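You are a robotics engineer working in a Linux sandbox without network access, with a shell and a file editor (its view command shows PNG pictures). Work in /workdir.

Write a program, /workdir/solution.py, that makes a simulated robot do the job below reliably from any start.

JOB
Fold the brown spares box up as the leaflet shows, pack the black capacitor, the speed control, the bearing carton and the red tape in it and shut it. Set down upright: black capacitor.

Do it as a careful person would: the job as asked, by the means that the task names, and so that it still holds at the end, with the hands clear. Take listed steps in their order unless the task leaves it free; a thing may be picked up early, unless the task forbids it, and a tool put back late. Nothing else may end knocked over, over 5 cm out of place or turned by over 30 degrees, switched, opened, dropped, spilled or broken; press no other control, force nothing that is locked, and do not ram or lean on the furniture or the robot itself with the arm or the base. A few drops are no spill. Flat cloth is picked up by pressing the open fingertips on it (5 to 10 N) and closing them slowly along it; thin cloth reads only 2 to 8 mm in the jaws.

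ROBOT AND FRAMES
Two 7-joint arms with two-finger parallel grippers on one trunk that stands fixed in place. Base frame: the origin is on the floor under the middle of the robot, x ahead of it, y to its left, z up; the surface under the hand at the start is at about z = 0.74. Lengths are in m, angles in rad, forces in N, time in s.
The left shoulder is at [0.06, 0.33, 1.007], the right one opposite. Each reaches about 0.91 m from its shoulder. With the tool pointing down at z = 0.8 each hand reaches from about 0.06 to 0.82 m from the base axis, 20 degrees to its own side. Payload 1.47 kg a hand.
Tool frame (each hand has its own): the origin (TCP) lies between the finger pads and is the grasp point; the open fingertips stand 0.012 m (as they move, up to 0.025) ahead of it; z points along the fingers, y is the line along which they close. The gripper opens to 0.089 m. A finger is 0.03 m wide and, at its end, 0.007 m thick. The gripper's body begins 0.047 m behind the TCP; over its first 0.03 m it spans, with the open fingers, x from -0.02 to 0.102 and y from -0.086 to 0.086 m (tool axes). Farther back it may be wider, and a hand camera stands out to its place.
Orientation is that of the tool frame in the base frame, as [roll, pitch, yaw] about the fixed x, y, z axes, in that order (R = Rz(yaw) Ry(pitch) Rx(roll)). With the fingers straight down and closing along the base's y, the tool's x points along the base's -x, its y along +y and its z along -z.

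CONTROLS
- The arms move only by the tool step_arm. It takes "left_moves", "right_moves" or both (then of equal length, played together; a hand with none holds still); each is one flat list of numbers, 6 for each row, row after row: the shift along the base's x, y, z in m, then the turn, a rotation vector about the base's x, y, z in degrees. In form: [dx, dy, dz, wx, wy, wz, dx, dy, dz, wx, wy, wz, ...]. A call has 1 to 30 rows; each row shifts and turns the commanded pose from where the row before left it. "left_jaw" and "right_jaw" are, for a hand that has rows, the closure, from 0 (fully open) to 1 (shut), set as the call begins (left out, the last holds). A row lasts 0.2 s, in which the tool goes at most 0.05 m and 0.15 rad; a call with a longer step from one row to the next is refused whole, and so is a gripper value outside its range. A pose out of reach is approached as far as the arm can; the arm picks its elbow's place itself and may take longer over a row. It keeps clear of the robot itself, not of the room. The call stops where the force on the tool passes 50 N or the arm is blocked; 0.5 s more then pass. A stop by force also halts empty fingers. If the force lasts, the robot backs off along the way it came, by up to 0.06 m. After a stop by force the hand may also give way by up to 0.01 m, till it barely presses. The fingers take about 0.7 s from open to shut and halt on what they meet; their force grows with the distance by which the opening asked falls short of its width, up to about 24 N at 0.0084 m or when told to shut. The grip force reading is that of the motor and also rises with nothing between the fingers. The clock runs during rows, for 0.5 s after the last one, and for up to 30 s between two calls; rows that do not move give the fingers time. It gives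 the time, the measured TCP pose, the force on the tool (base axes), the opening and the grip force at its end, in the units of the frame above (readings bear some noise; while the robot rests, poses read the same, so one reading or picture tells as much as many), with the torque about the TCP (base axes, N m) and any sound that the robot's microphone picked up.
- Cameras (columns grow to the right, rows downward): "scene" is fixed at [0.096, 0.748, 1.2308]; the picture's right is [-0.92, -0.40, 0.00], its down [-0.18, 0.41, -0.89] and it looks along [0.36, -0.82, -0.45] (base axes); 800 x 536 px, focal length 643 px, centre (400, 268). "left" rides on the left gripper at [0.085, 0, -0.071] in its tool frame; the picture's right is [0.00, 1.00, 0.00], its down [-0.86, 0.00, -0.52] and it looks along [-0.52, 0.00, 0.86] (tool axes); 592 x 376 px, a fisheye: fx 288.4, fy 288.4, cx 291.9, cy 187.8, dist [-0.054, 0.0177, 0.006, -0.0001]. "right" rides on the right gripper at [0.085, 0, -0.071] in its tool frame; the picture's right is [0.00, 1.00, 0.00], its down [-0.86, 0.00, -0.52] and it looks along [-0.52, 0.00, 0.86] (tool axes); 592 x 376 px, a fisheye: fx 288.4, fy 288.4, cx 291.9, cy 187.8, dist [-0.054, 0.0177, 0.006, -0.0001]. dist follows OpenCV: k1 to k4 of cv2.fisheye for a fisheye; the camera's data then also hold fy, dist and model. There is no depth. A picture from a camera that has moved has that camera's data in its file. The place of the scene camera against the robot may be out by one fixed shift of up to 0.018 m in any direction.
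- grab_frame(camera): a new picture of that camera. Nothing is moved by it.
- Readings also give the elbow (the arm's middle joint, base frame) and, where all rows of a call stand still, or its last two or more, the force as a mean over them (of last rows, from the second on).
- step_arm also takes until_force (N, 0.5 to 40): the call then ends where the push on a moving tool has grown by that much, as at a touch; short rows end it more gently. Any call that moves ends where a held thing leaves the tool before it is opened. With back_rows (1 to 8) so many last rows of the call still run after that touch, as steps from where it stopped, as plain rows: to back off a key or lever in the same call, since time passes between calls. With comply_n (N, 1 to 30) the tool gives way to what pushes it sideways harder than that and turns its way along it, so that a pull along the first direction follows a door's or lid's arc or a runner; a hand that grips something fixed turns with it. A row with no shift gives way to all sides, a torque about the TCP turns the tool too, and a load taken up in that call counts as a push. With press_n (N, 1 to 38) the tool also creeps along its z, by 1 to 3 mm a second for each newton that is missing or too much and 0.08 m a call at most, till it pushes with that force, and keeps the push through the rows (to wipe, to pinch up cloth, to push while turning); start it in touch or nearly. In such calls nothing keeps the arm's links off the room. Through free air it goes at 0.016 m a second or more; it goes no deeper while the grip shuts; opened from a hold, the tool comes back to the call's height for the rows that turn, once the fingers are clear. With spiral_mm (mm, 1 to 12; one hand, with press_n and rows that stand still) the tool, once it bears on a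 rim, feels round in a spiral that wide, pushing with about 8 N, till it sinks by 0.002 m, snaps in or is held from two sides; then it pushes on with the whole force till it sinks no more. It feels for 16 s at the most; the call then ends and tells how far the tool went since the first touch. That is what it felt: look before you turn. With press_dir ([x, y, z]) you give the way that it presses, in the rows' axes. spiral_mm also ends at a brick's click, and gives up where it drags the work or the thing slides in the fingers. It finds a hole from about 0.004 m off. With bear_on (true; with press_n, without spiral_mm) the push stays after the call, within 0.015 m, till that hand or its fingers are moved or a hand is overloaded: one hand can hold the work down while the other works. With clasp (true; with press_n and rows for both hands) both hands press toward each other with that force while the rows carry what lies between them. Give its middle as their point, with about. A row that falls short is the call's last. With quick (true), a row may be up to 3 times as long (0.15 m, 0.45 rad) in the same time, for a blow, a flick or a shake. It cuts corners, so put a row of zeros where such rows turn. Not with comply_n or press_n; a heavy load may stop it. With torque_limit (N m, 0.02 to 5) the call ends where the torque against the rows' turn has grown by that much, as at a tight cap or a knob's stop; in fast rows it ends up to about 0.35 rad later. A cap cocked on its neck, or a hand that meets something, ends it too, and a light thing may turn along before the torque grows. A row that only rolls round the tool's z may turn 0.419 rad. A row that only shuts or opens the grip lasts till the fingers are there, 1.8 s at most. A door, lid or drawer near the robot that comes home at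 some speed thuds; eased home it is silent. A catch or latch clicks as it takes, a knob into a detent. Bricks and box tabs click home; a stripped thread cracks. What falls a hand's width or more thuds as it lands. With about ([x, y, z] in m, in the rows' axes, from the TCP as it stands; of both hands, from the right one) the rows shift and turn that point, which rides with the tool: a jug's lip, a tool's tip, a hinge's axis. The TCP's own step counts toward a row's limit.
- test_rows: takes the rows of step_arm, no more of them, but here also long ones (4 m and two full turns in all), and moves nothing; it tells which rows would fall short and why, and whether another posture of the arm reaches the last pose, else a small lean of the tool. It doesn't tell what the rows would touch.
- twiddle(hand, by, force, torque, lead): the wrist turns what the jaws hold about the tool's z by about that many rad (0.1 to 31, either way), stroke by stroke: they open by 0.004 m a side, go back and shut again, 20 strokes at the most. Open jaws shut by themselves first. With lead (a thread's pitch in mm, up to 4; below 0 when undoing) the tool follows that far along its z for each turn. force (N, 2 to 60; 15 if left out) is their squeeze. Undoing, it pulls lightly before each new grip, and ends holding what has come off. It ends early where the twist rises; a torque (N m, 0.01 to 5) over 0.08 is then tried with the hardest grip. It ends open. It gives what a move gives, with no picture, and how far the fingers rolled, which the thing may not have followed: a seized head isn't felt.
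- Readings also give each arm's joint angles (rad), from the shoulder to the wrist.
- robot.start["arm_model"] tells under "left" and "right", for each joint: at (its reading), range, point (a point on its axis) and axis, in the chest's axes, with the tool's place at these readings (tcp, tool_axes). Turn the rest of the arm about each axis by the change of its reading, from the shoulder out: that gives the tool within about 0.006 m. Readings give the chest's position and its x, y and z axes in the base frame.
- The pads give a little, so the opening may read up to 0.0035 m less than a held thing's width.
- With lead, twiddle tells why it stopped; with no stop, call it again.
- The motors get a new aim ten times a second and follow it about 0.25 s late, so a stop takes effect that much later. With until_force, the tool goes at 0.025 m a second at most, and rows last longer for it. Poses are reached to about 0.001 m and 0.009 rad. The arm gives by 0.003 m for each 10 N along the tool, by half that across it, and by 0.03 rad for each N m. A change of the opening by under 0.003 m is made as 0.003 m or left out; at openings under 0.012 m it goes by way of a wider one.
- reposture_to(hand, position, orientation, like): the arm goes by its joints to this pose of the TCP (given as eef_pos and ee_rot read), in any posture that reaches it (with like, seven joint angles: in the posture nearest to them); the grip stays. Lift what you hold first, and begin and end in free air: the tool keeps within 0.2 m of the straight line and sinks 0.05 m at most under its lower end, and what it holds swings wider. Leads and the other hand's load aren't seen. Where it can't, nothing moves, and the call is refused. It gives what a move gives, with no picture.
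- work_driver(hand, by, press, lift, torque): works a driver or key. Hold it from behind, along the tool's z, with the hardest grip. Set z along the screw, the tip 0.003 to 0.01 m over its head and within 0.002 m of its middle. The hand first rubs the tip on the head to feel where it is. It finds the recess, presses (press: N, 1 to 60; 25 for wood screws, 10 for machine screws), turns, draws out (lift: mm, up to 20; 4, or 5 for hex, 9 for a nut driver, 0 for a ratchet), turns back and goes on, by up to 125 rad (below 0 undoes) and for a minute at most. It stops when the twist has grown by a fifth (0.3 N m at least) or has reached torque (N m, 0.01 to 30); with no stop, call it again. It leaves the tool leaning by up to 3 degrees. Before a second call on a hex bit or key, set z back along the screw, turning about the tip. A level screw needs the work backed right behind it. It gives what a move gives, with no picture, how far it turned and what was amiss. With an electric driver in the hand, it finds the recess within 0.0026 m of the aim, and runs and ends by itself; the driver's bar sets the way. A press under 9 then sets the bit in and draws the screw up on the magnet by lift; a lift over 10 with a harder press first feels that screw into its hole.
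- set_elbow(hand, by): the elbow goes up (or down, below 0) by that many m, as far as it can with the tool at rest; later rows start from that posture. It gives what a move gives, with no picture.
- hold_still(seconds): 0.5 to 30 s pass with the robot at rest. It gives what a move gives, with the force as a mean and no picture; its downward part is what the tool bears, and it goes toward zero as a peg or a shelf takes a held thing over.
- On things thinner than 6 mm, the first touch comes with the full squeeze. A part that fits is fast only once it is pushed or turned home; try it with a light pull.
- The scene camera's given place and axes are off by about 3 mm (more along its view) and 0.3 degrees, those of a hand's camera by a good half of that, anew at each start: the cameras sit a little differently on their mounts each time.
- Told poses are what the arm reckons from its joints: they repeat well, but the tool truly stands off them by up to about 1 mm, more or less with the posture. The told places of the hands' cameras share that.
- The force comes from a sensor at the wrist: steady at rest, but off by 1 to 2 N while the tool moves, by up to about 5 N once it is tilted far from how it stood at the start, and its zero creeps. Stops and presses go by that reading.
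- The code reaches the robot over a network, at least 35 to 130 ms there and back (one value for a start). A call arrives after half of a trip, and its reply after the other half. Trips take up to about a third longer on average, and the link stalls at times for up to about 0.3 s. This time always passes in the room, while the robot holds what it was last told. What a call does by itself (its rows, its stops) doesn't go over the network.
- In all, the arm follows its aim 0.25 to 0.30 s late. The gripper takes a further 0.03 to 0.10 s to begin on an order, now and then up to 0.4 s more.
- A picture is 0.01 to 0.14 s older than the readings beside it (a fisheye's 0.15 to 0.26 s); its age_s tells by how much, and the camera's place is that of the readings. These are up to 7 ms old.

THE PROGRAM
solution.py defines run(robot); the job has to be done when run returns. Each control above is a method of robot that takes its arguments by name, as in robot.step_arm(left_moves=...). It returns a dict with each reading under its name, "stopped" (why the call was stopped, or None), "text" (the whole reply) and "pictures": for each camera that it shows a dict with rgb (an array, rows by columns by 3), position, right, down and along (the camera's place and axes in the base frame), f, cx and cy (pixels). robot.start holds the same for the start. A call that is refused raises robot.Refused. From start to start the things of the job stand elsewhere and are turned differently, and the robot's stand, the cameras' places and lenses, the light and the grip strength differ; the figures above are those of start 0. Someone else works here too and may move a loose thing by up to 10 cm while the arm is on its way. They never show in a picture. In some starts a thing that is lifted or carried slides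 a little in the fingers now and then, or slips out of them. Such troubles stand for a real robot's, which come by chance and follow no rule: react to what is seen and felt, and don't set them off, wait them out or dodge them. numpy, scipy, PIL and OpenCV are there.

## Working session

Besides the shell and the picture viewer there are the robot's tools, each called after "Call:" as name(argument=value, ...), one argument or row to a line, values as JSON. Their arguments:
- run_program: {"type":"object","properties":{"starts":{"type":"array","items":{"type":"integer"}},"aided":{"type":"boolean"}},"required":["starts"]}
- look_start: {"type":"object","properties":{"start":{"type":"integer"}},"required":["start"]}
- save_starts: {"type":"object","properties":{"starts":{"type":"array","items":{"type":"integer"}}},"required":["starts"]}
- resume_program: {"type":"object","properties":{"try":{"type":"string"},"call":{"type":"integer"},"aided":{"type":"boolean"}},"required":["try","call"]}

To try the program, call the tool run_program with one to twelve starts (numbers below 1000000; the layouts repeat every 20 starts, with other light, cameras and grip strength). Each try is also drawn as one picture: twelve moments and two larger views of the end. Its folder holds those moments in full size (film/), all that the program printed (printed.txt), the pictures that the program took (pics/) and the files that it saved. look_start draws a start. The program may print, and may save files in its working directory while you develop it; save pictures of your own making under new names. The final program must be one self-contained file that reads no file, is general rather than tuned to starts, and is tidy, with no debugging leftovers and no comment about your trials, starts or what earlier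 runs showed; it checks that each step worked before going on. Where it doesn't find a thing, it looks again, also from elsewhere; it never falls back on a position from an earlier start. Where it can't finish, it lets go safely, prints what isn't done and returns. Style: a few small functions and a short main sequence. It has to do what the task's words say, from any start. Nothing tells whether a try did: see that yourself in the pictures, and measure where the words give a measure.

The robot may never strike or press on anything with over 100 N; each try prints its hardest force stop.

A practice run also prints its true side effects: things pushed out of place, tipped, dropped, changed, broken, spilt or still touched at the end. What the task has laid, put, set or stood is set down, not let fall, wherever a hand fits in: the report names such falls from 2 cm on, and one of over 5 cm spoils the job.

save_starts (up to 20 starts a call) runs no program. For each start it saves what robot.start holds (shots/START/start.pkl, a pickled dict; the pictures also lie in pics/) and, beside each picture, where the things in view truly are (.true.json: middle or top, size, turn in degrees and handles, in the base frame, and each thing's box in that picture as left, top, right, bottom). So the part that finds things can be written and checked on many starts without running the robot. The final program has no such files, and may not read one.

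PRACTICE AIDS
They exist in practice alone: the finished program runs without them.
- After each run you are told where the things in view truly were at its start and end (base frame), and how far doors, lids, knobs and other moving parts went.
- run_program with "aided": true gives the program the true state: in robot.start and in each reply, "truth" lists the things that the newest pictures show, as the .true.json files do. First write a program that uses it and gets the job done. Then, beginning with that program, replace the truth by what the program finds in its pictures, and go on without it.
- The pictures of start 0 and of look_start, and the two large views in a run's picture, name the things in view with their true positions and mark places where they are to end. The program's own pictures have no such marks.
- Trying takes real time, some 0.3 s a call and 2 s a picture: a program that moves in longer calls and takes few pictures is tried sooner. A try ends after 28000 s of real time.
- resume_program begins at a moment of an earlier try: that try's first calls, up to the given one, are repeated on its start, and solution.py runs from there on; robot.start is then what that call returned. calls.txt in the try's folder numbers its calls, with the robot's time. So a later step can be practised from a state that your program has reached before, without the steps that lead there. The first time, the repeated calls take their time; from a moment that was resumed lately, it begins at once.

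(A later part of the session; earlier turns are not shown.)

View /workdir/v/m0.png

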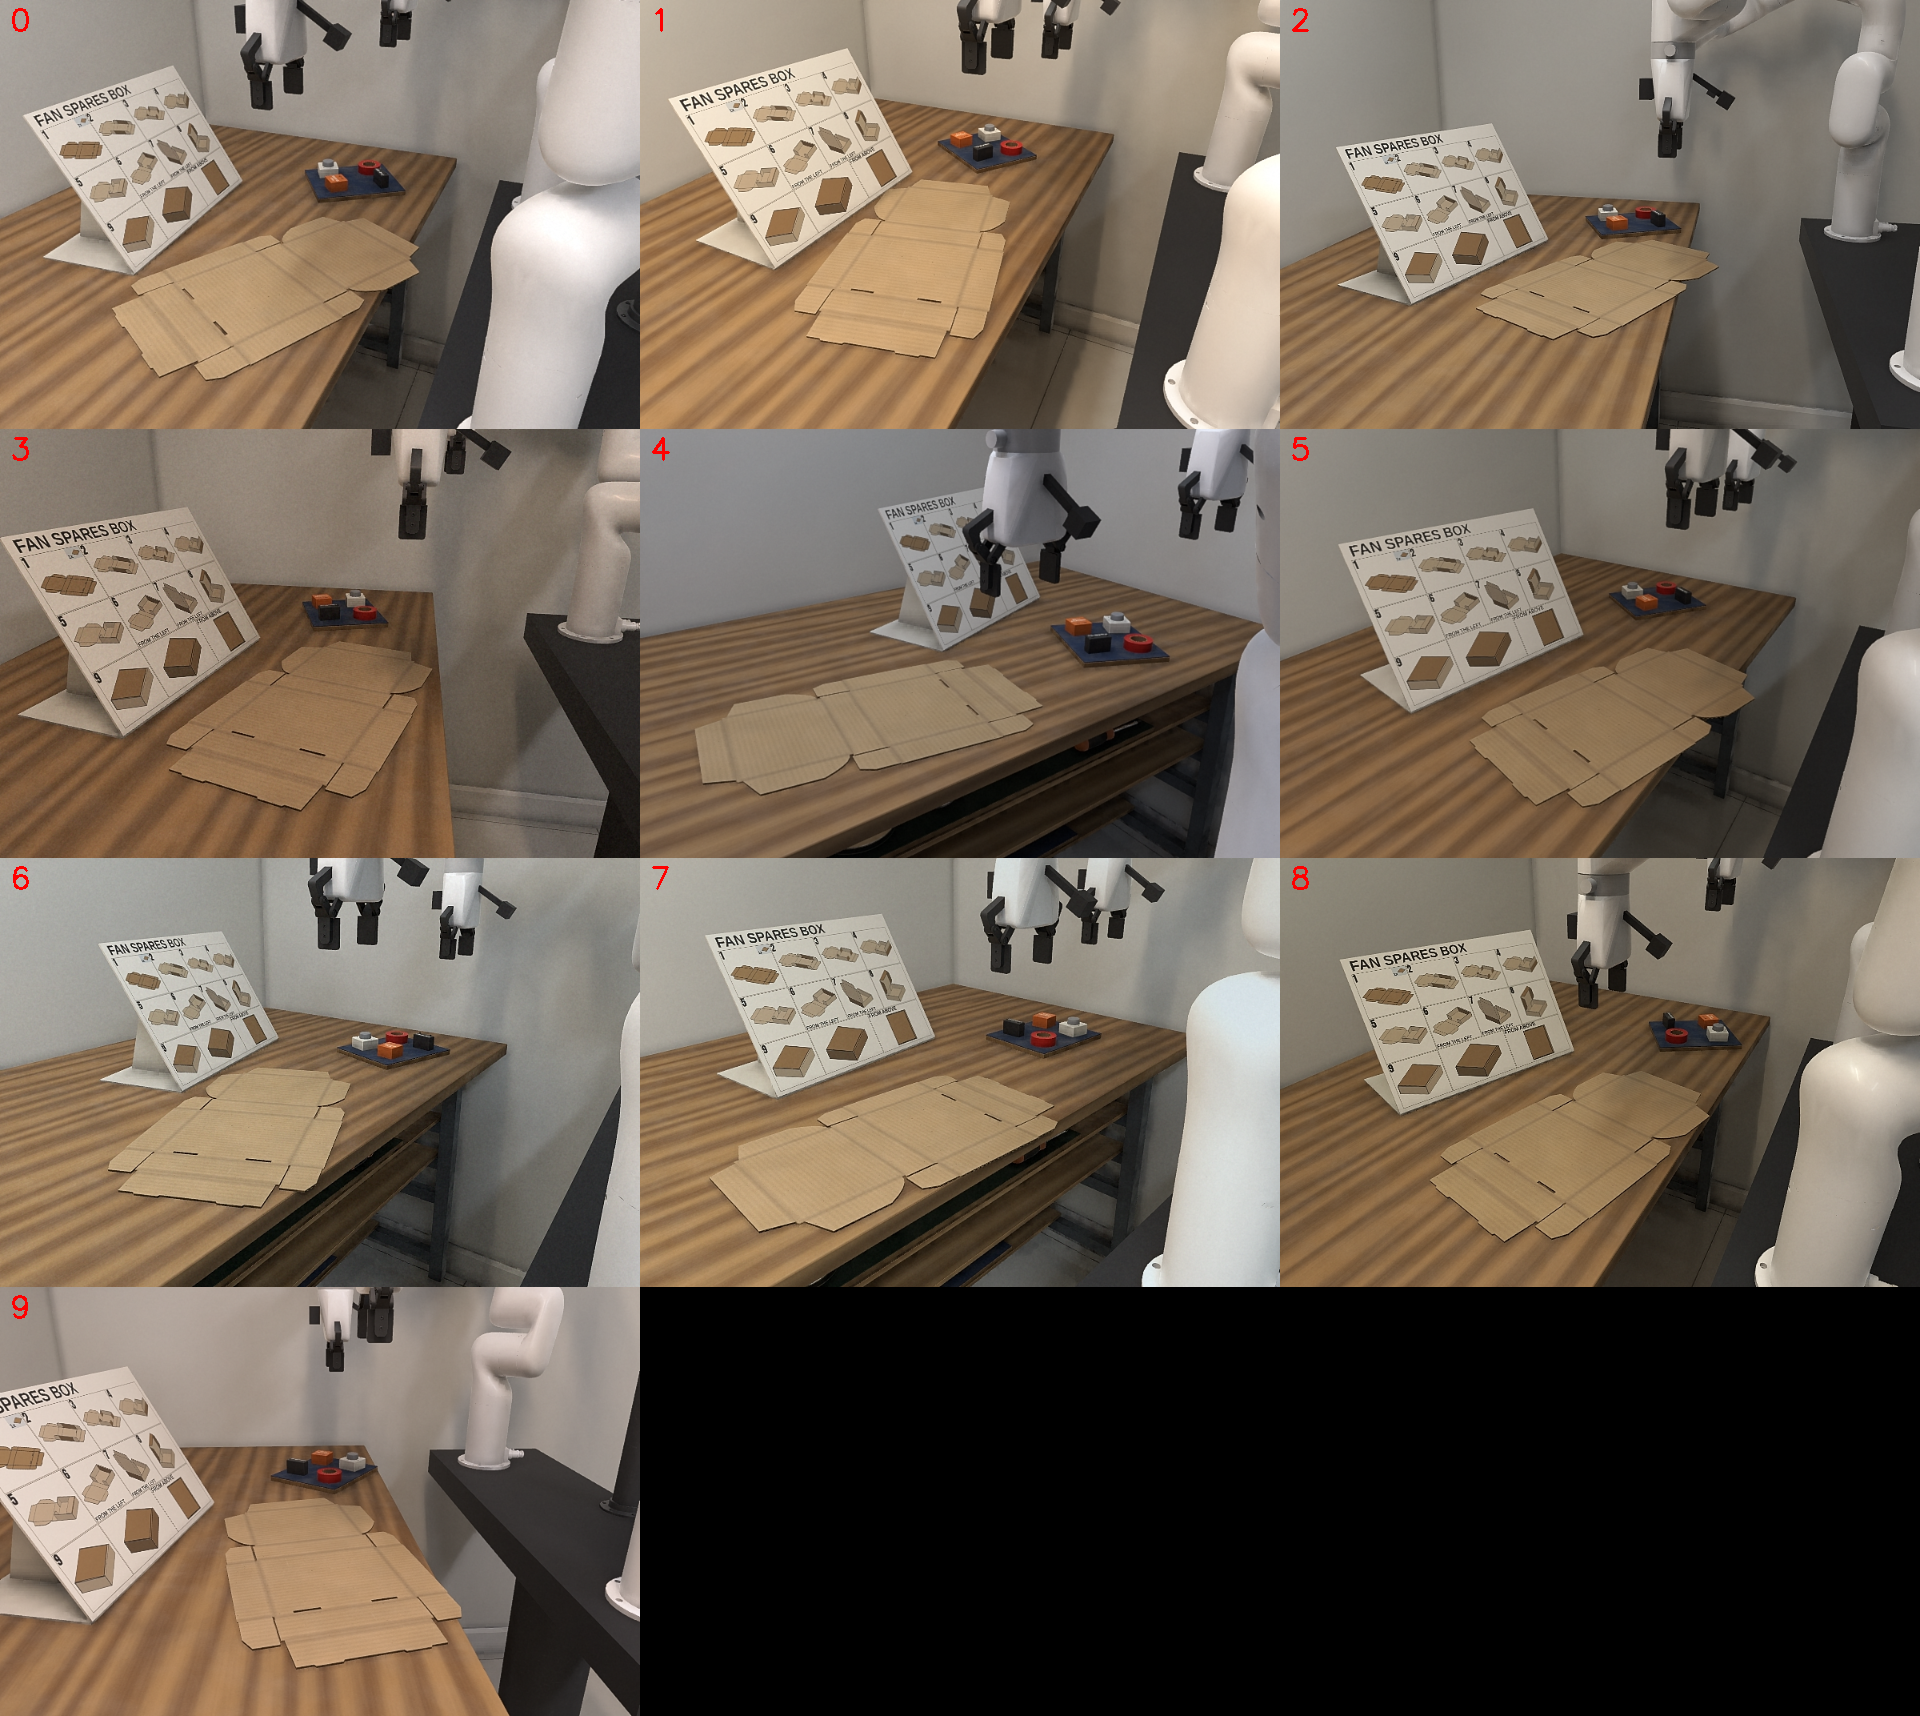

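View /workdir/v/m1.png

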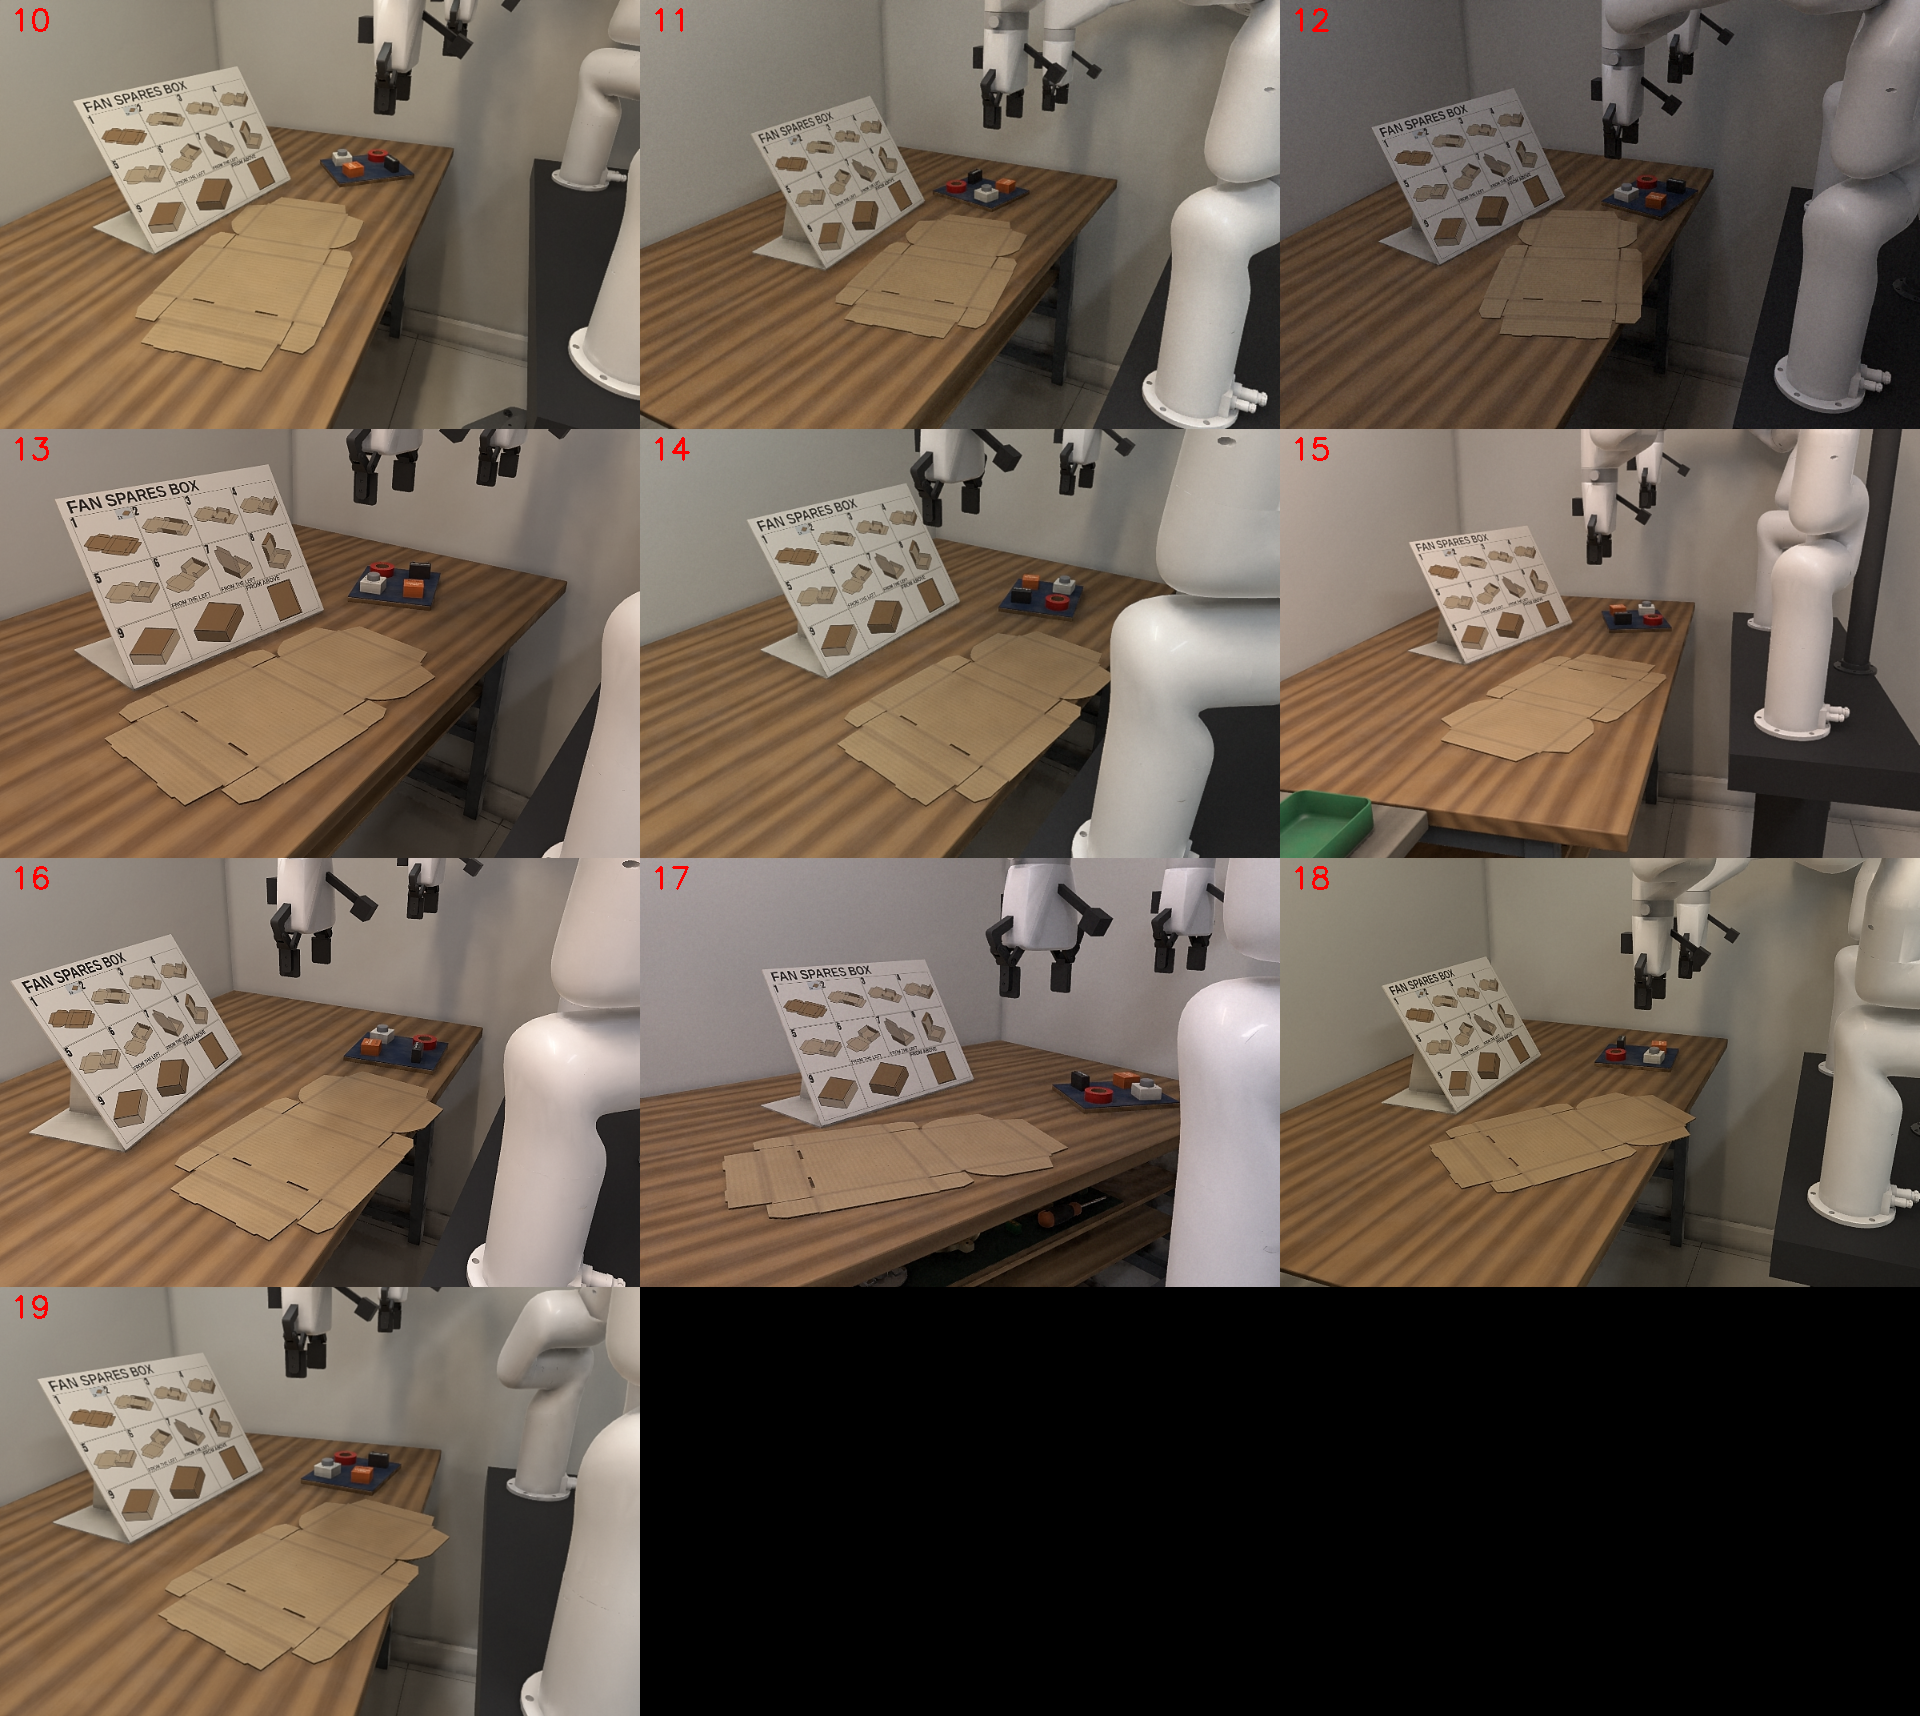

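```bash
cd /workdir; mkdir -p src; cat > src/base.py <<'EOF'
import numpy as np
import cv2
from scipy.spatial.transform import Rotation as Rot

HANDS = ("left", "right")
DOWN = np.diag([-1.0, 1.0, -1.0])
def rot(axis, deg):
    a = np.asarray(axis, float)
    return Rot.from_rotvec(a / np.linalg.norm(a) * np.radians(deg)).as_matrix()
X, Y, Z = np.eye(3)

class Bot:
    def __init__(self, robot):
        self.r = robot
        self.last = robot.start
        self.aim = {}
        self.sync()
    def pose(self, h):
        return np.array(self.last[h + "_eef_pos"]), Rot.from_euler("xyz", self.last[h + "_ee_rot"]).as_matrix()
    def sync(self):
        for h in HANDS:
            self.aim[h] = self.pose(h)
    def go(self, step=0.04, turn=0.13, jaw={}, **kw):
        goals = {h: kw.pop(h) for h in HANDS if h in kw}
        n = 1
        d = {}
        for h, (p, R) in goals.items():
            p0, R0 = self.aim[h]
            d[h] = np.r_[np.asarray(p) - p0, Rot.from_matrix(R @ R0.T).as_rotvec()]
            n = max(n, int(np.ceil(np.linalg.norm(d[h][:3]) / step)), int(np.ceil(np.linalg.norm(d[h][3:]) / turn)))
        k = 0
        while k < n:
            m = min(30, n - k); k += m
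            a = {h + "_moves": [float(x) for x in np.r_[v[:3], np.degrees(v[3:])] / n] * m for h, v in d.items()}
            a.update({h + "_jaw": v for h, v in jaw.items()})
            self.last = self.r.step_arm(**a, **kw)
            if self.last["stopped"]:
                print("stopped", self.last["stopped"]); self.sync(); return self.last
        for h, (p, R) in goals.items():
            self.aim[h] = (np.asarray(p, float), R)
        return self.last
EOF
cat > src/t1.py <<'EOF'
def run(robot):
    import pickle
    b = Bot(robot)
    CAM = np.array([0.085, 0, -0.071])
    R = rot(Y, -24) @ DOWN
    n = np.array([-0.82, 0, 0.57]); up = np.array([0.57, 0, 0.82])
    c = np.array([0.72, 0.054, 0.873])
    r = b.go(right=([0.35, -0.35, 1.05], DOWN))
    print(r["text"]); print(r.keys(), r["pictures"].keys())
    pics = []
    for v in (0.07, -0.02, -0.1):
        for u in (0.1, -0.1):
            p = c + n * 0.17 + up * v + Y * u - R @ CAM
            b.go(left=(p, R))
            r = robot.grab_frame(camera="left")
            pics.append(r["pictures"]["left"])
    print(r["text"])
    R = rot(Y, 31) @ DOWN
    for y in (0.3, 0.17, 0.04, -0.07):
        b.go(left=(np.array([0.36, y, 0.74 + 0.24]) - R @ CAM, R))
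        r = robot.grab_frame(camera="left")
        pics.append(r["pictures"]["left"])
    print(r.get("truth"))
    pickle.dump(pics, open("pics.pkl", "wb"))
EOF
cat src/base.py src/t1.py > solution.py
```

```text
(no output)
```

Call:
run_program(
  starts=[14],
  aided=true,
)

```text
start 14: the program ran to its end; ended at 23 s after 21 calls; force stops 0; side effects: none; picture: runs/002_start14/film.png
truly, at the start (base frame, m): brown spares box middle [0.367, 0.205, 0.741], turned 174.0 degrees; black capacitor middle [0.504, -0.224, 0.768], turned -159.0 degrees; brown spares box inside top [0.367, 0.203, 0.743], turned 174.0 degrees; speed control middle [0.452, -0.348, 0.77], turned -170.0 degrees; bearing carton middle [0.533, -0.325, 0.764], turned -156.0 degrees; red tape middle [0.424, -0.25, 0.761], turned -164.0 degrees; spares board middle [0.479, -0.288, 0.746], turned -164.0 degrees; brown spares box left back ear middle [0.476, 0.088, 0.741], turned to 0.0 degrees (shut 90.0, open 0.0); brown spares box left side middle [0.487, 0.193, 0.741], turned to 0.0 degrees (shut 90.0, open 0.0); brown spares box back wall middle [0.357, 0.1, 0.741], turned to -0.0 degrees (shut 90.0, open 0.0); brown spares box left lid wing middle [0.456, -0.014, 0.741], turned to 0.0 degrees (shut 90.0, open 0.0); brown spares box lid middle [0.347, 0.0, 0.741], turned to 0.0 degrees (shut 90.0, open 0.0); brown spares box left front ear middle [0.498, 0.3, 0.741], turned to -0.0 degrees (shut 90.0, open 0.0); brown spares box lid flap middle [0.337, -0.096, 0.741], turned to 0.0 degrees (shut 90.0, open 0.0); brown spares box front wall middle [0.377, 0.31, 0.741], turned to -0.0 degrees (shut 90.0, open 0.0); box leaflet middle [0.726, 0.054, 0.873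], turned -89.0 degrees
truly, at the end (base frame, m): brown spares box middle [0.367, 0.205, 0.741], turned 174.0 degrees; black capacitor middle [0.504, -0.224, 0.768], turned -159.0 degrees; brown spares box inside top [0.367, 0.203, 0.743], turned 174.0 degrees; speed control middle [0.452, -0.348, 0.77], turned -170.0 degrees; bearing carton middle [0.533, -0.325, 0.764], turned -156.0 degrees; red tape middle [0.424, -0.25, 0.761], turned -164.0 degrees; brown spares box lid flap middle [0.337, -0.096, 0.741], turned to 0.0 degrees (shut 90.0, open 0.0); brown spares box left lid wing middle [0.456, -0.014, 0.741], turned to 0.0 degrees (shut 90.0, open 0.0); brown spares box lid middle [0.347, 0.0, 0.741], turned to 0.0 degrees (shut 90.0, open 0.0); brown spares box back wall middle [0.357, 0.1, 0.741], turned to -0.0 degrees (shut 90.0, open 0.0); brown spares box right lid wing middle [0.236, 0.007, 0.741], turned to 0.0 degrees (shut 90.0, open 0.0); brown spares box left back ear middle [0.476, 0.088, 0.741], turned to 0.0 degrees (shut 90.0, open 0.0); spares board middle [0.479, -0.288, 0.746], turned -164.0 degrees; brown spares box right back ear middle [0.237, 0.112, 0.741], turned to 0.0 degrees (shut 90.0, open 0.0); brown spares box left side middle [0.487, 0.193, 0.741], turned to 0.0 degrees (shut 90.0, open 0.0); box leaflet middle [0.726, 0.054, 0.873], turned -89.0 degrees
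truly, parts that move: brown spares box left back ear turns from 90 (shut) to 0 (open) degrees: 0 at the start, 0 to 0 on the way, 0 at the end; brown spares box left side turns from 90 (shut) to 0 (open) degrees: 0 at the start, 0 to 0 on the way, 0 at the end; brown spares box back wall turns from 90 (shut) to 0 (open) degrees: -0 at the start, -0 to -0 on the way, -0 at the end; brown spares box left lid wing turns from 90 (shut) to 0 (open) degrees: 0 at the start, 0 to 0 on the way, 0 at the end; brown spares box lid turns from 90 (shut) to 0 (open) degrees: 0 at the start, 0 to 0 on the way, 0 at the end; brown spares box left front ear turns from 90 (shut) to 0 (open) degrees: -0 at the start, -0 to -0 on the way, -0 at the end; brown spares box lid flap turns from 90 (shut) to 0 (open) degrees: 0 at the start, 0 to 0 on the way, 0 at the end; brown spares box front wall turns from 90 (shut) to 0 (open) degrees: -0 at the start, -0 to -0 on the way, -0 at the end
spares box inside', 'top': [0.367, 0.203, 0.743], 'size': [0.166, 0.126], 'yaw': 174.0}, {'name': 'speed control', 'centre': [0.452, -0.348, 0.77], 'size': [0.045, 0.045, 0.036], 'yaw': -170.0, 'tilt': 0, 'foot_top_z': [0.752, 0.788]}, {'name': 'bearing carton', 'centre': [0.533, -0.325, 0.764], 'size': [0.04, 0.04, 0.025], 'yaw': -156.0, 'tilt': 0, 'foot_top_z': [0.752, 0.777]}, {'name': 'red tape', 'centre': [0.424, -0.25, 0.761], 'size': [0.054, 0.054, 0.019], 'yaw': -164.0, 'tilt': 0, 'foot_top_z': [0.752, 0.771]}, {'name': 'brown spares box lid flap', 'centre': [0.337, -0.096, 0.741], 'handles': [[0.336, -0.108, 0.741]], 'moves': 'turns', 'axis': [-1.0, 0.1, 0.0], 'pivot': [0.339, -0.076, 0.741], 'now': 0.0, 'shut_open': [90.0, 0.0]}, {'name': 'brown spares box left lid wing', 'centre': [0.456, -0.014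, 0.741], 'handles': [[0.469, -0.027, 0.741]], 'moves': 'turns', 'axis': [-0.1, -1.0, 0.0], 'pivot': [0.438, -0.01, 0.741], 'now': 0.0, 'shut_open': [90.0, 0.0]}, {'name': 'brown spares box lid', 'centre': [0.347, 0.0, 0.741], 'moves': 'turns', 'axis': [-1.0, 0.1, 0.0], 'pivot': [0.354, 0.076, 0.741], 'now': 0.0, 'shut_open': [90.0, 0.0]}, {'name': 'brown spares box back wall', 'centre': [0.357, 0.1, 0.741], 'moves': 'turns', 'axis': [-1.0, 0.1, 0.0], 'pivot': [0.359, 0.124, 0.741], 'now': -0.0, 'shut_open': [90.0, 0.0]}, {'name': 'brown spares box right lid wing', 'centre': [0.236, 0.007, 0.741], 'handles': [[0.222, -0.002, 0.741]], 'moves': 'turns', 'axis': [0.1, 1.0, 0.0], 'pivot': [0.255, 0.009, 0.741], 'now': 0.0, 'shut_open': [90.0, 0.0]}, {'name': 'brown spares box left back ear', 'centre': [0.476, 0.088, 0.741], 'handles': [[0.465, 0.069, 0.741]], 'moves': 'turns', 'axis': [-1.0, 0.1, 0.0], 'pivot': [0.48, 0.115, 0.741], 'now': 0.0, 'shut_open': [90.0, 0.0]}, {'name': 'spares board', 'centre': [0.479, -0.288, 0.746], 'size': [0.17, 0.2, 0.012], 'yaw': -164.0, 'tilt': 0, 'foot_top_z': [0.74, 0.752]}, {'name': 'brown spares box right back ear', 'centre': [0.237, 0.112, 0.741], 'handles': [[0.239, 0.091, 0.741]], 'moves': 'turns', 'axis': [-1.0, 0.1, 0.0], 'pivot': [0.239, 0.139, 0.741], 'now': 0.0, 'shut_open': [90.0, 0.0]}, {'name': 'brown spares box left side', 'centre': [0.487, 0.193, 0.741], 'moves': 'turns', 'axis': [-0.1, -1.0, 0.0], 'pivot': [0.463, 0.195, 0.741], 'now': 0.0, 'shut_open': [90.0, 0.0]}, {'name': 'box leaflet', 'centre': [0.726, 0.054, 0.873], 'size': [0.42, 0.193, 0.265], 'yaw': -89.0, 'tilt': 0, 'foot_top_z': [0.74, 1.005]}]
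```

```bash
cd /workdir; ls runs/* runs/002_start14/*; head -c 3500 runs/002_start14/printed.txt; cat runs/002_start14/calls.txt | cut -c1-200 | head; python3 -c "
import pickle,cv2,numpy as np
P=pickle.load(open('runs/002_start14/pics.pkl','rb'))
ims=[p['rgb'][::-1,::-1,::-1] for p in P]
cv2.imwrite('v/a.png',cv2.resize(np.vstack([np.hstack(ims[r*2:r*2+2]) for r in range(3)]),None,fx=1.5,fy=1.5,interpolation=cv2.INTER_CUBIC))
"
```

```text
runs/002_start14/calls.txt
runs/002_start14/film.png
runs/002_start14/pics.pkl
runs/002_start14/printed.txt
runs/002_start14/solution.py

runs/002_start14:
calls.txt
film
film.png
pics
pics.pkl
printed.txt
solution.py

runs/002_start14/film:
00_0s.png
01_0s.png
02_6s.png
03_6s.png
04_12s.png
05_12s.png
06_18s.png
07_18s.png
08_23s.png
09_23s.png
10_23s.png
11_23s.png

runs/002_start14/pics:
000_left.json
000_left.png
000_right.json
000_right.png
000_scene.json
000_scene.png
003_left.json
003_left.png
006_left.json
006_left.png
008_left.json
008_left.png
010_left.json
010_left.png
013_left.json
013_left.png
015_left.json
015_left.png
018_left.json
018_left.png
020_left.json
020_left.png
022_left.json
022_left.png
025_left.json
025_left.png
stopped stopped in row 3 (right hand): the arm was blocked (forearm on something outside); the commanded pose is now the measured one
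clock: 2.3
left_eef_pos: [0.4431, 0.1305, 1.0384]
left_ee_rot: [3.141, -0.002, -3.141]
left_contact_force: [0.2, 0.2, 0.0]
left_ft_torque: [-0.04, 0.03, -0.01]
left_opening: 0.0888
left_finger_force: 0.1
left_joint angles: [0.908, -0.173, -0.393, 2.005, -0.068, 1.297, -2.604]
left_elbow: [0.0741, 0.3442, 1.304]
right_eef_pos: [0.3779, -0.3258, 1.0368]
right_ee_rot: [-3.138, 0.007, -3.133]
right_contact_force: [0.1, -0.4, -0.1]
right_ft_torque: [0.04, 0.01, 0.0]
right_opening: 0.0888
right_finger_force: 0.1
right_joint angles: [0.829, -0.712, -0.595, 2.334, -0.384, 1.433, -2.742]
right_elbow: [-0.025, -0.4671, 1.2571]
right joints allow a turn about the tool's z of: [6.283, -1.396]
the right forearm leant on something, up to 71 N
chest position: [-0.0, -0.0002, 1.0071]
chest axes: [[1.0, 0.0, -0.0001], [0.0, 1.0, 0.0002], [0.0001, -0.0002, 1.0]]
hardest press of base, trunk or arm so far: 68 N
stops so far: 1
stopped in row 3 (right hand): the arm was blocked (forearm on something outside); the commanded pose is now the measured one
dict_keys(['stopped', 'text', 'clock', 'left_eef_pos', 'left_ee_rot', 'left_contact_force', 'left_ft_torque', 'left_opening', 'left_finger_force', 'left_joint angles', 'left_elbow', 'right_eef_pos', 'right_ee_rot', 'right_contact_force', 'right_ft_torque', 'right_opening', 'right_finger_force', 'right_joint angles', 'right_elbow', "right joints allow a turn about the tool's z of", 'the right forearm leant on something, up to 71 N', 'chest position', 'chest axes', 'hardest press of base, trunk or arm so far', 'stops so far', 'stopped in row 3 (right hand)', 'truth', 'pictures']) dict_keys([])
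taken
[{'name': 'brown spares box', 'centre': [0.367, 0.205, 0.741], 'size': [0.193, 0.163, 0.003], 'yaw': 174.0, 'tilt': 0, 'foot_top_z': [0.74, 0.743]}, {'name': 'black capacitor', 'centre': [0.504, -0.224, 0.768], 'size': [0.047, 0.02, 0.032], 'yaw': -159.0, 'tilt': 0, 'foot_top_z': [0.752, 0.784]}, {'name': 'brown spares box inside', 'top': [0.367, 0.203, 0.743], 'size': [0.166, 0.126], 'yaw': 174.0}, {'name': 'speed control', 'centre': [0.452, -0.348, 0.77], 'size': [0.045, 0.045, 0.036], 'yaw': -170.0, 'tilt': 0, 'foot_top_z': [0.752, 0.788]}, {'name': 'bearing carton', 'centre': [0.533, -0.325, 0.764], 'size': [0.04, 0.04, 0.025], 'yaw': -156.0, 'tilt': 0, 'foot_top_z': [0.752, 0.777]}, {'name': 'red tape', 'centre': [0.424, -0.25, 0.761], 'size': [0.054, 0.054, 0.019], 'yaw': -164.0, 'tilt': 0, 'foot_top_z': [0.752, 0.771]}, {'name': 'brown spares box lid flap', 'centre': [0.337, -0.096, 0.741], 'handles': [[0.336, -0.108, 0.741]], 'moves': 'turns', 'axis': [-1.0, 0.1, 0.0], 'pivot': [0.339, -0.076, 0.741], 'now': 0.0, 'shut_open': [90.0, 0.0]}, {'name': 'brown spares box left lid wing', 'centre': [0.456, -0.014, 0.741], 'handles': [[0.469, -0.027, 0.741]], 'moves': 'turns', 'axis': [-0.1, -1.0, 0.0], 'pivot': [0.438, -0.01, 0.741], 'now': 0.0, 'shut_open': [90.0, 0.0]}, {'name': 'brown spares box lid', 'centre': [0.347, 0.0, 0.741], 'moves': 'turns', 'axis': [-1.0, 0.1, 0.0], 'pivot': [0.354, 0.076, 0.741], 'now': 0.0, 'shut_open': [90.0, 0.0]}, {'name': 'brown spares box back wall', 'centre': [0.357, 0.1, 0.741], 'moves': 'turns', 'axis': [-1.0, 0.1, 0.0], 'pivot': [0.359, 0.124, 0.741], 'now': -0.0, 'shut_open': [90.0, 0.0]}, {'name': 'brown spares box right lid wing', 'centre': 1 2.3 s step_arm
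2 4.5 s step_arm
3 4.6 s grab_frame
4 6.3 s step_arm
5 6.4 s grab_frame
6 8.3 s step_arm
7 8.4 s grab_frame
8 10.0 s step_arm
9 10.0 s grab_frame
10 11.8 s step_arm
```

View /workdir/v/a.png

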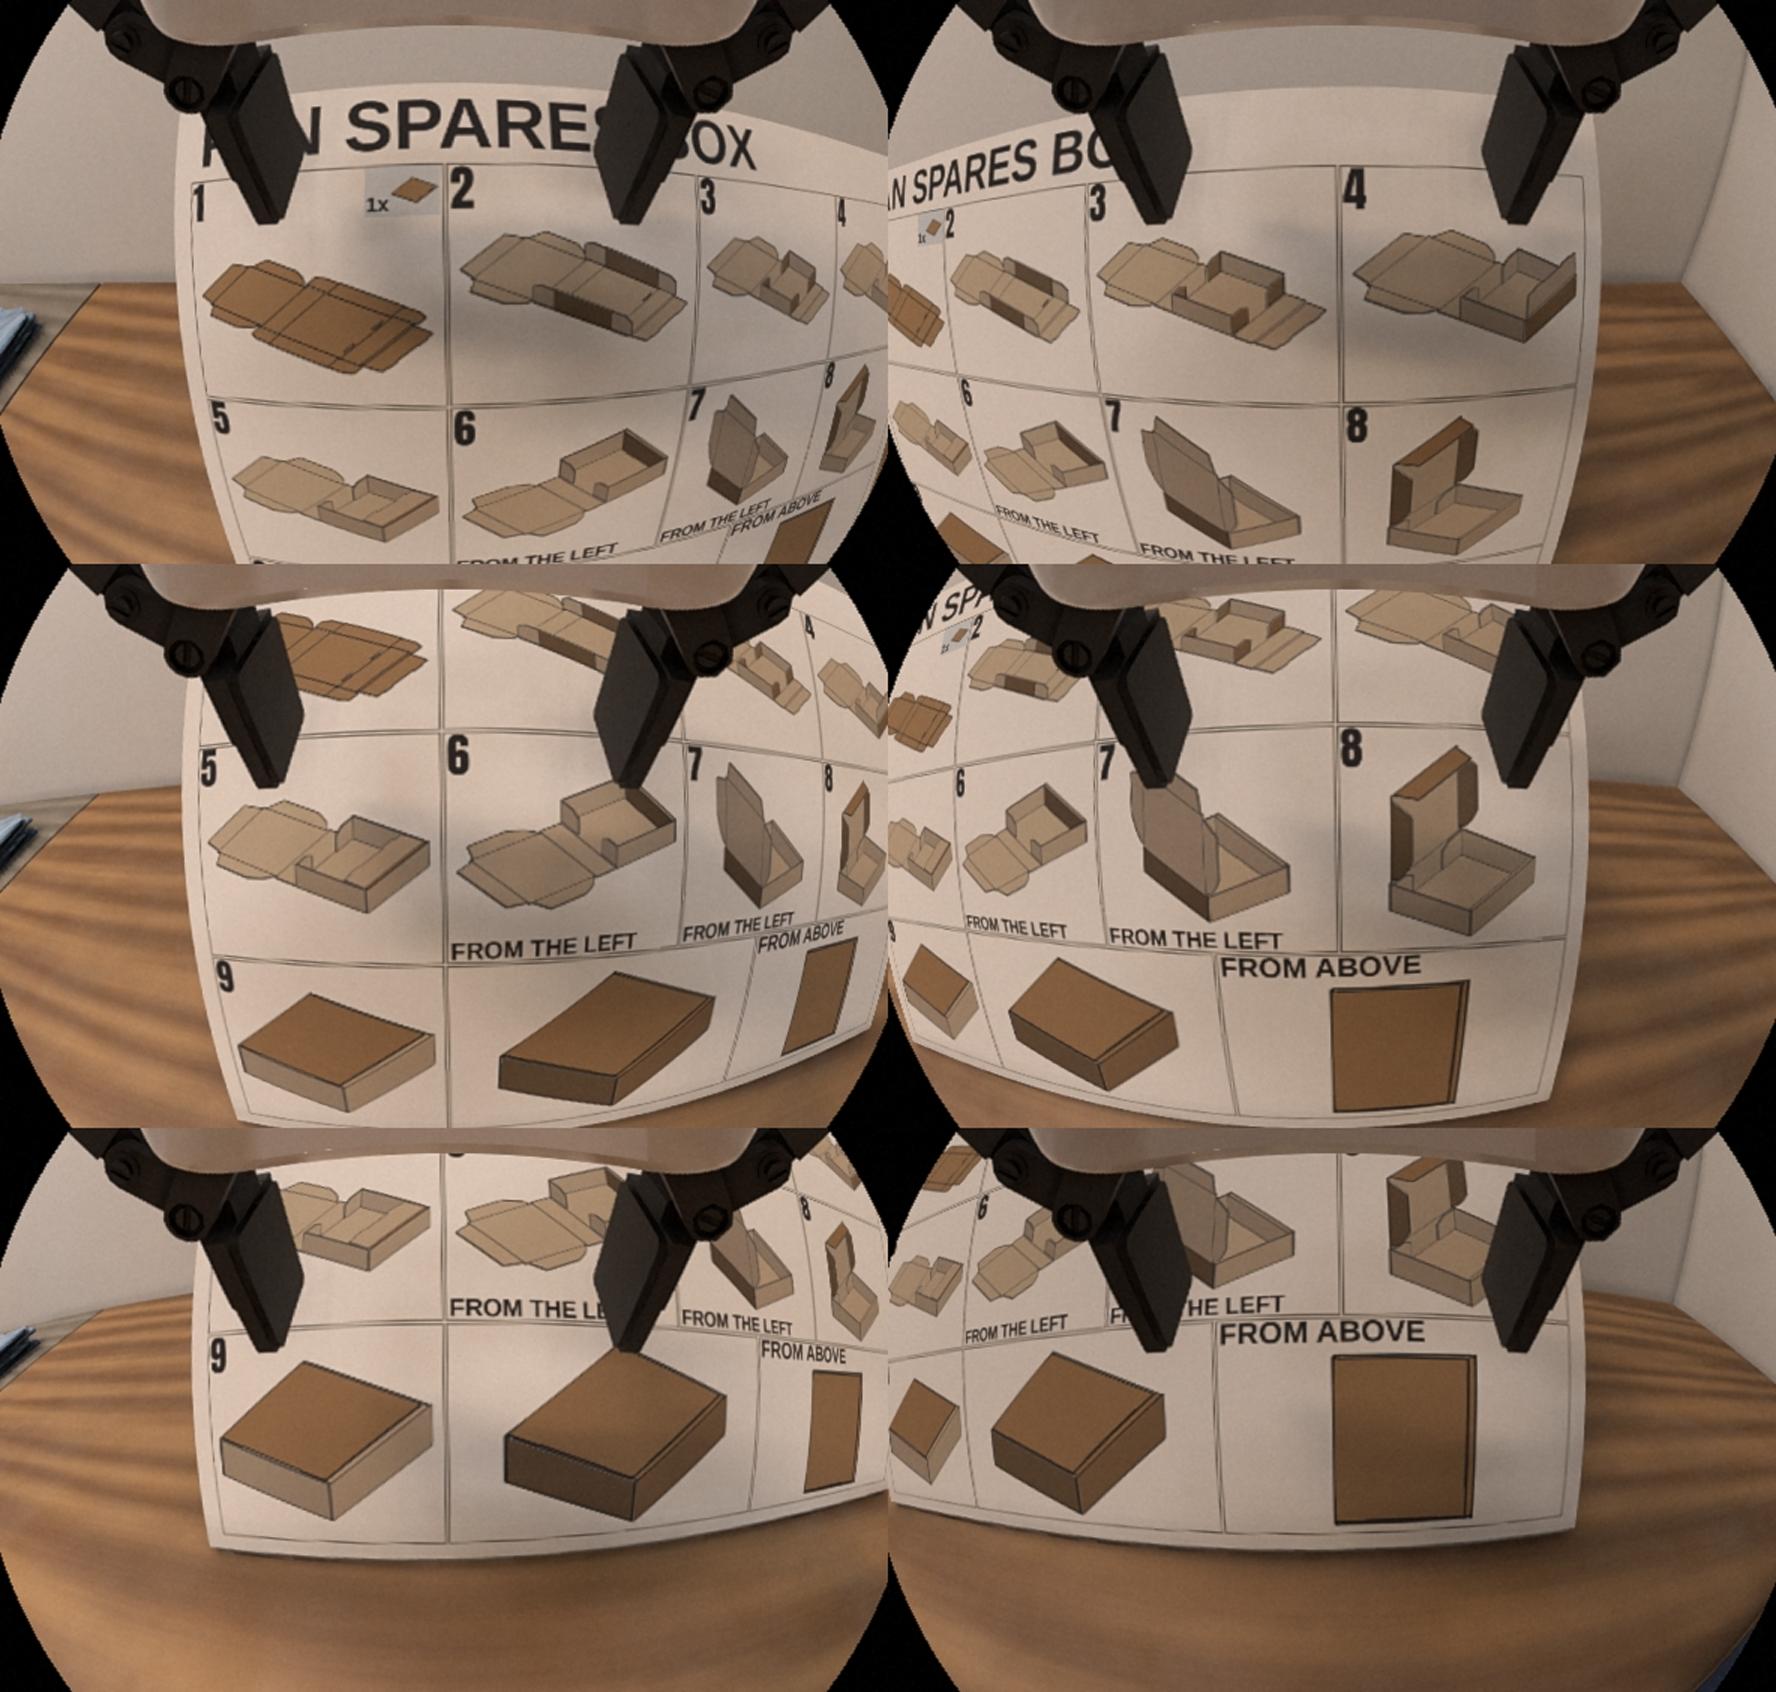

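View /workdir/runs/002_start14/film.png

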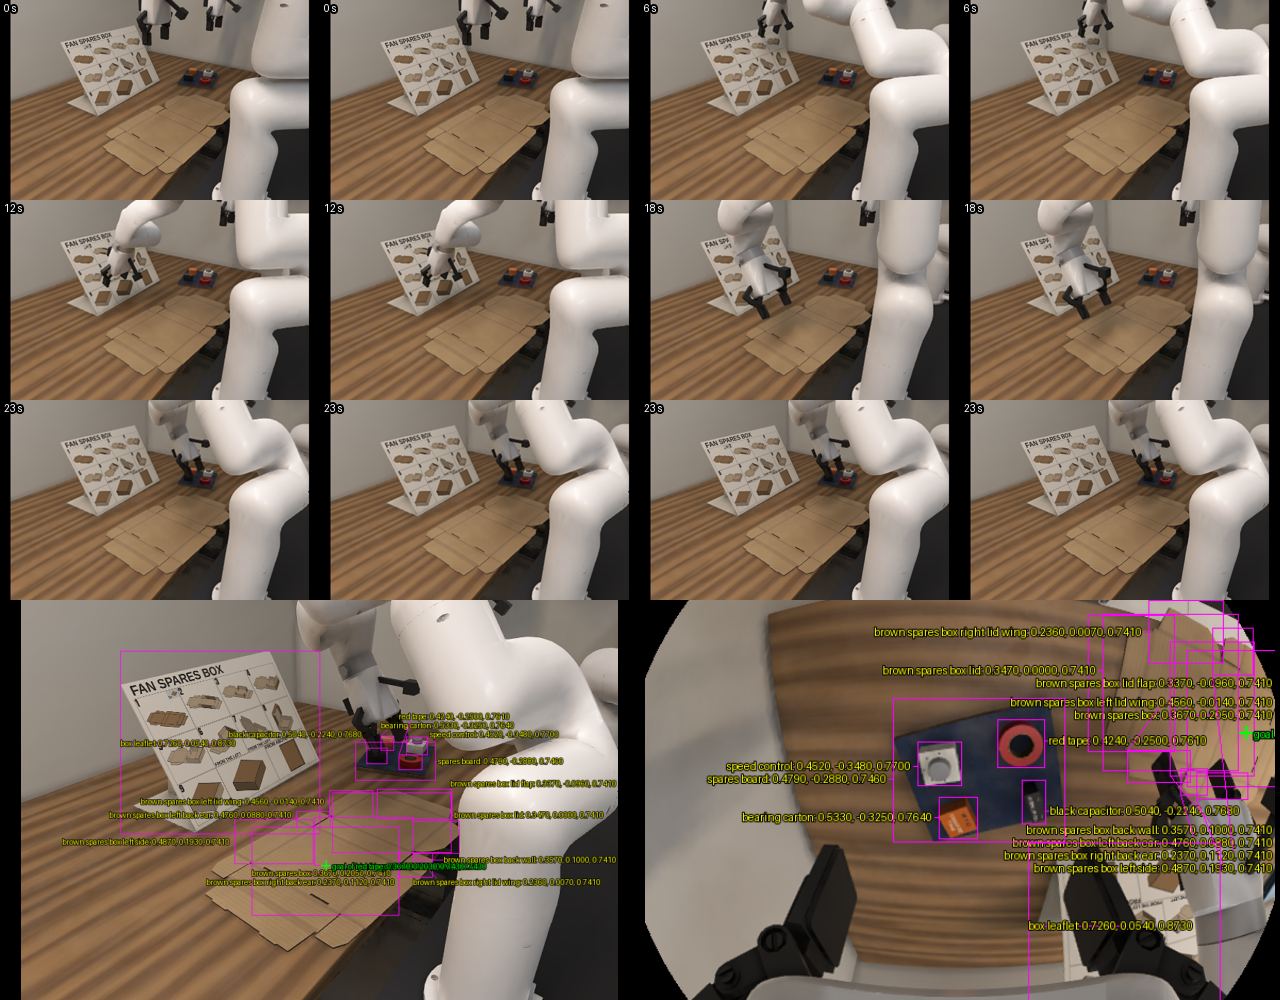

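```bash
cd /workdir; cat > tools.py <<'EOF'
import numpy as np, cv2, json, pickle
def project(pic, P):
    d = np.asarray(P, float) - np.asarray(pic["position"])
    x, y, z = d @ np.asarray(pic["right"]), d @ np.asarray(pic["down"]), d @ np.asarray(pic["along"])
    if pic.get("model") == "fisheye":
        r = np.hypot(x, y) + 1e-12
        t = np.arctan2(r, z); k = pic["dist"]; t2 = t * t
        s = t * (1 + t2 * (k[0] + t2 * (k[1] + t2 * (k[2] + t2 * k[3])))) / r
    else:
        s = 1 / np.maximum(z, 1e-6)
    return np.stack([pic["cx"] + pic["f"] * x * s, pic["cy"] + pic.get("fy", pic["f"]) * y * s], -1)
def load(path):
    p = json.load(open(path[:-4] + ".json")); p["rgb"] = cv2.imread(path)[:, :, ::-1].copy(); return p
def ortho(pic, o, ex, ey, us, vs):
    U, V = np.meshgrid(us, vs)
    uv = project(pic, o + U[..., None] * ex + V[..., None] * ey).astype(np.float32)
    return cv2.remap(pic["rgb"], uv[..., 0] - .5, uv[..., 1] - .5, cv2.INTER_CUBIC)
EOF
python3 -c "
from tools import *
P=pickle.load(open('runs/002_start14/pics.pkl','rb'))[6:]
a=np.radians(174.3); ex=np.array([np.cos(a),np.sin(a),0]); ey=np.array([-np.sin(a),np.cos(a),0])
o=np.array([0.367,0.205,0.743])
us=np.arange(-.21,.34,.0003); vs=np.arange(-.16,.16,.0003)
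ims=[ortho(p,o,ey,ex,us,vs) for p in P]
cs=np.array([(p['position']-o)@ey for p in P]);print(cs)
k=np.abs(us[:,None]-cs).argmin(1)
im=ims[0].copy()
for i in range(4): im[:,k==i]=ims[i][:,k==i]
im=np.clip(im*1.4,0,255).astype(np.uint8)
for u in np.arange(-.2,.34,.02):
    x=int((u+.21)/.0003); cv2.line(im,(x,0),(x,12),(255,255,255)); cv2.putText(im,'%d'%round(u*1000),(x-15,26),0,.45,(255,255,255))
for v in np.arange(-.14,.16,.02):
    y=int((v+.16)/.0003); cv2.line(im,(0,y),(12,y),(255,255,255)); cv2.putText(im,'%d'%round(v*1000),(14,y+4),0,.45,(255,255,255))
cv2.imwrite('v/a.png',im[:,:,::-1])
"
```

```text
[-0.09297959  0.03538258  0.16508816  0.27509146]
```

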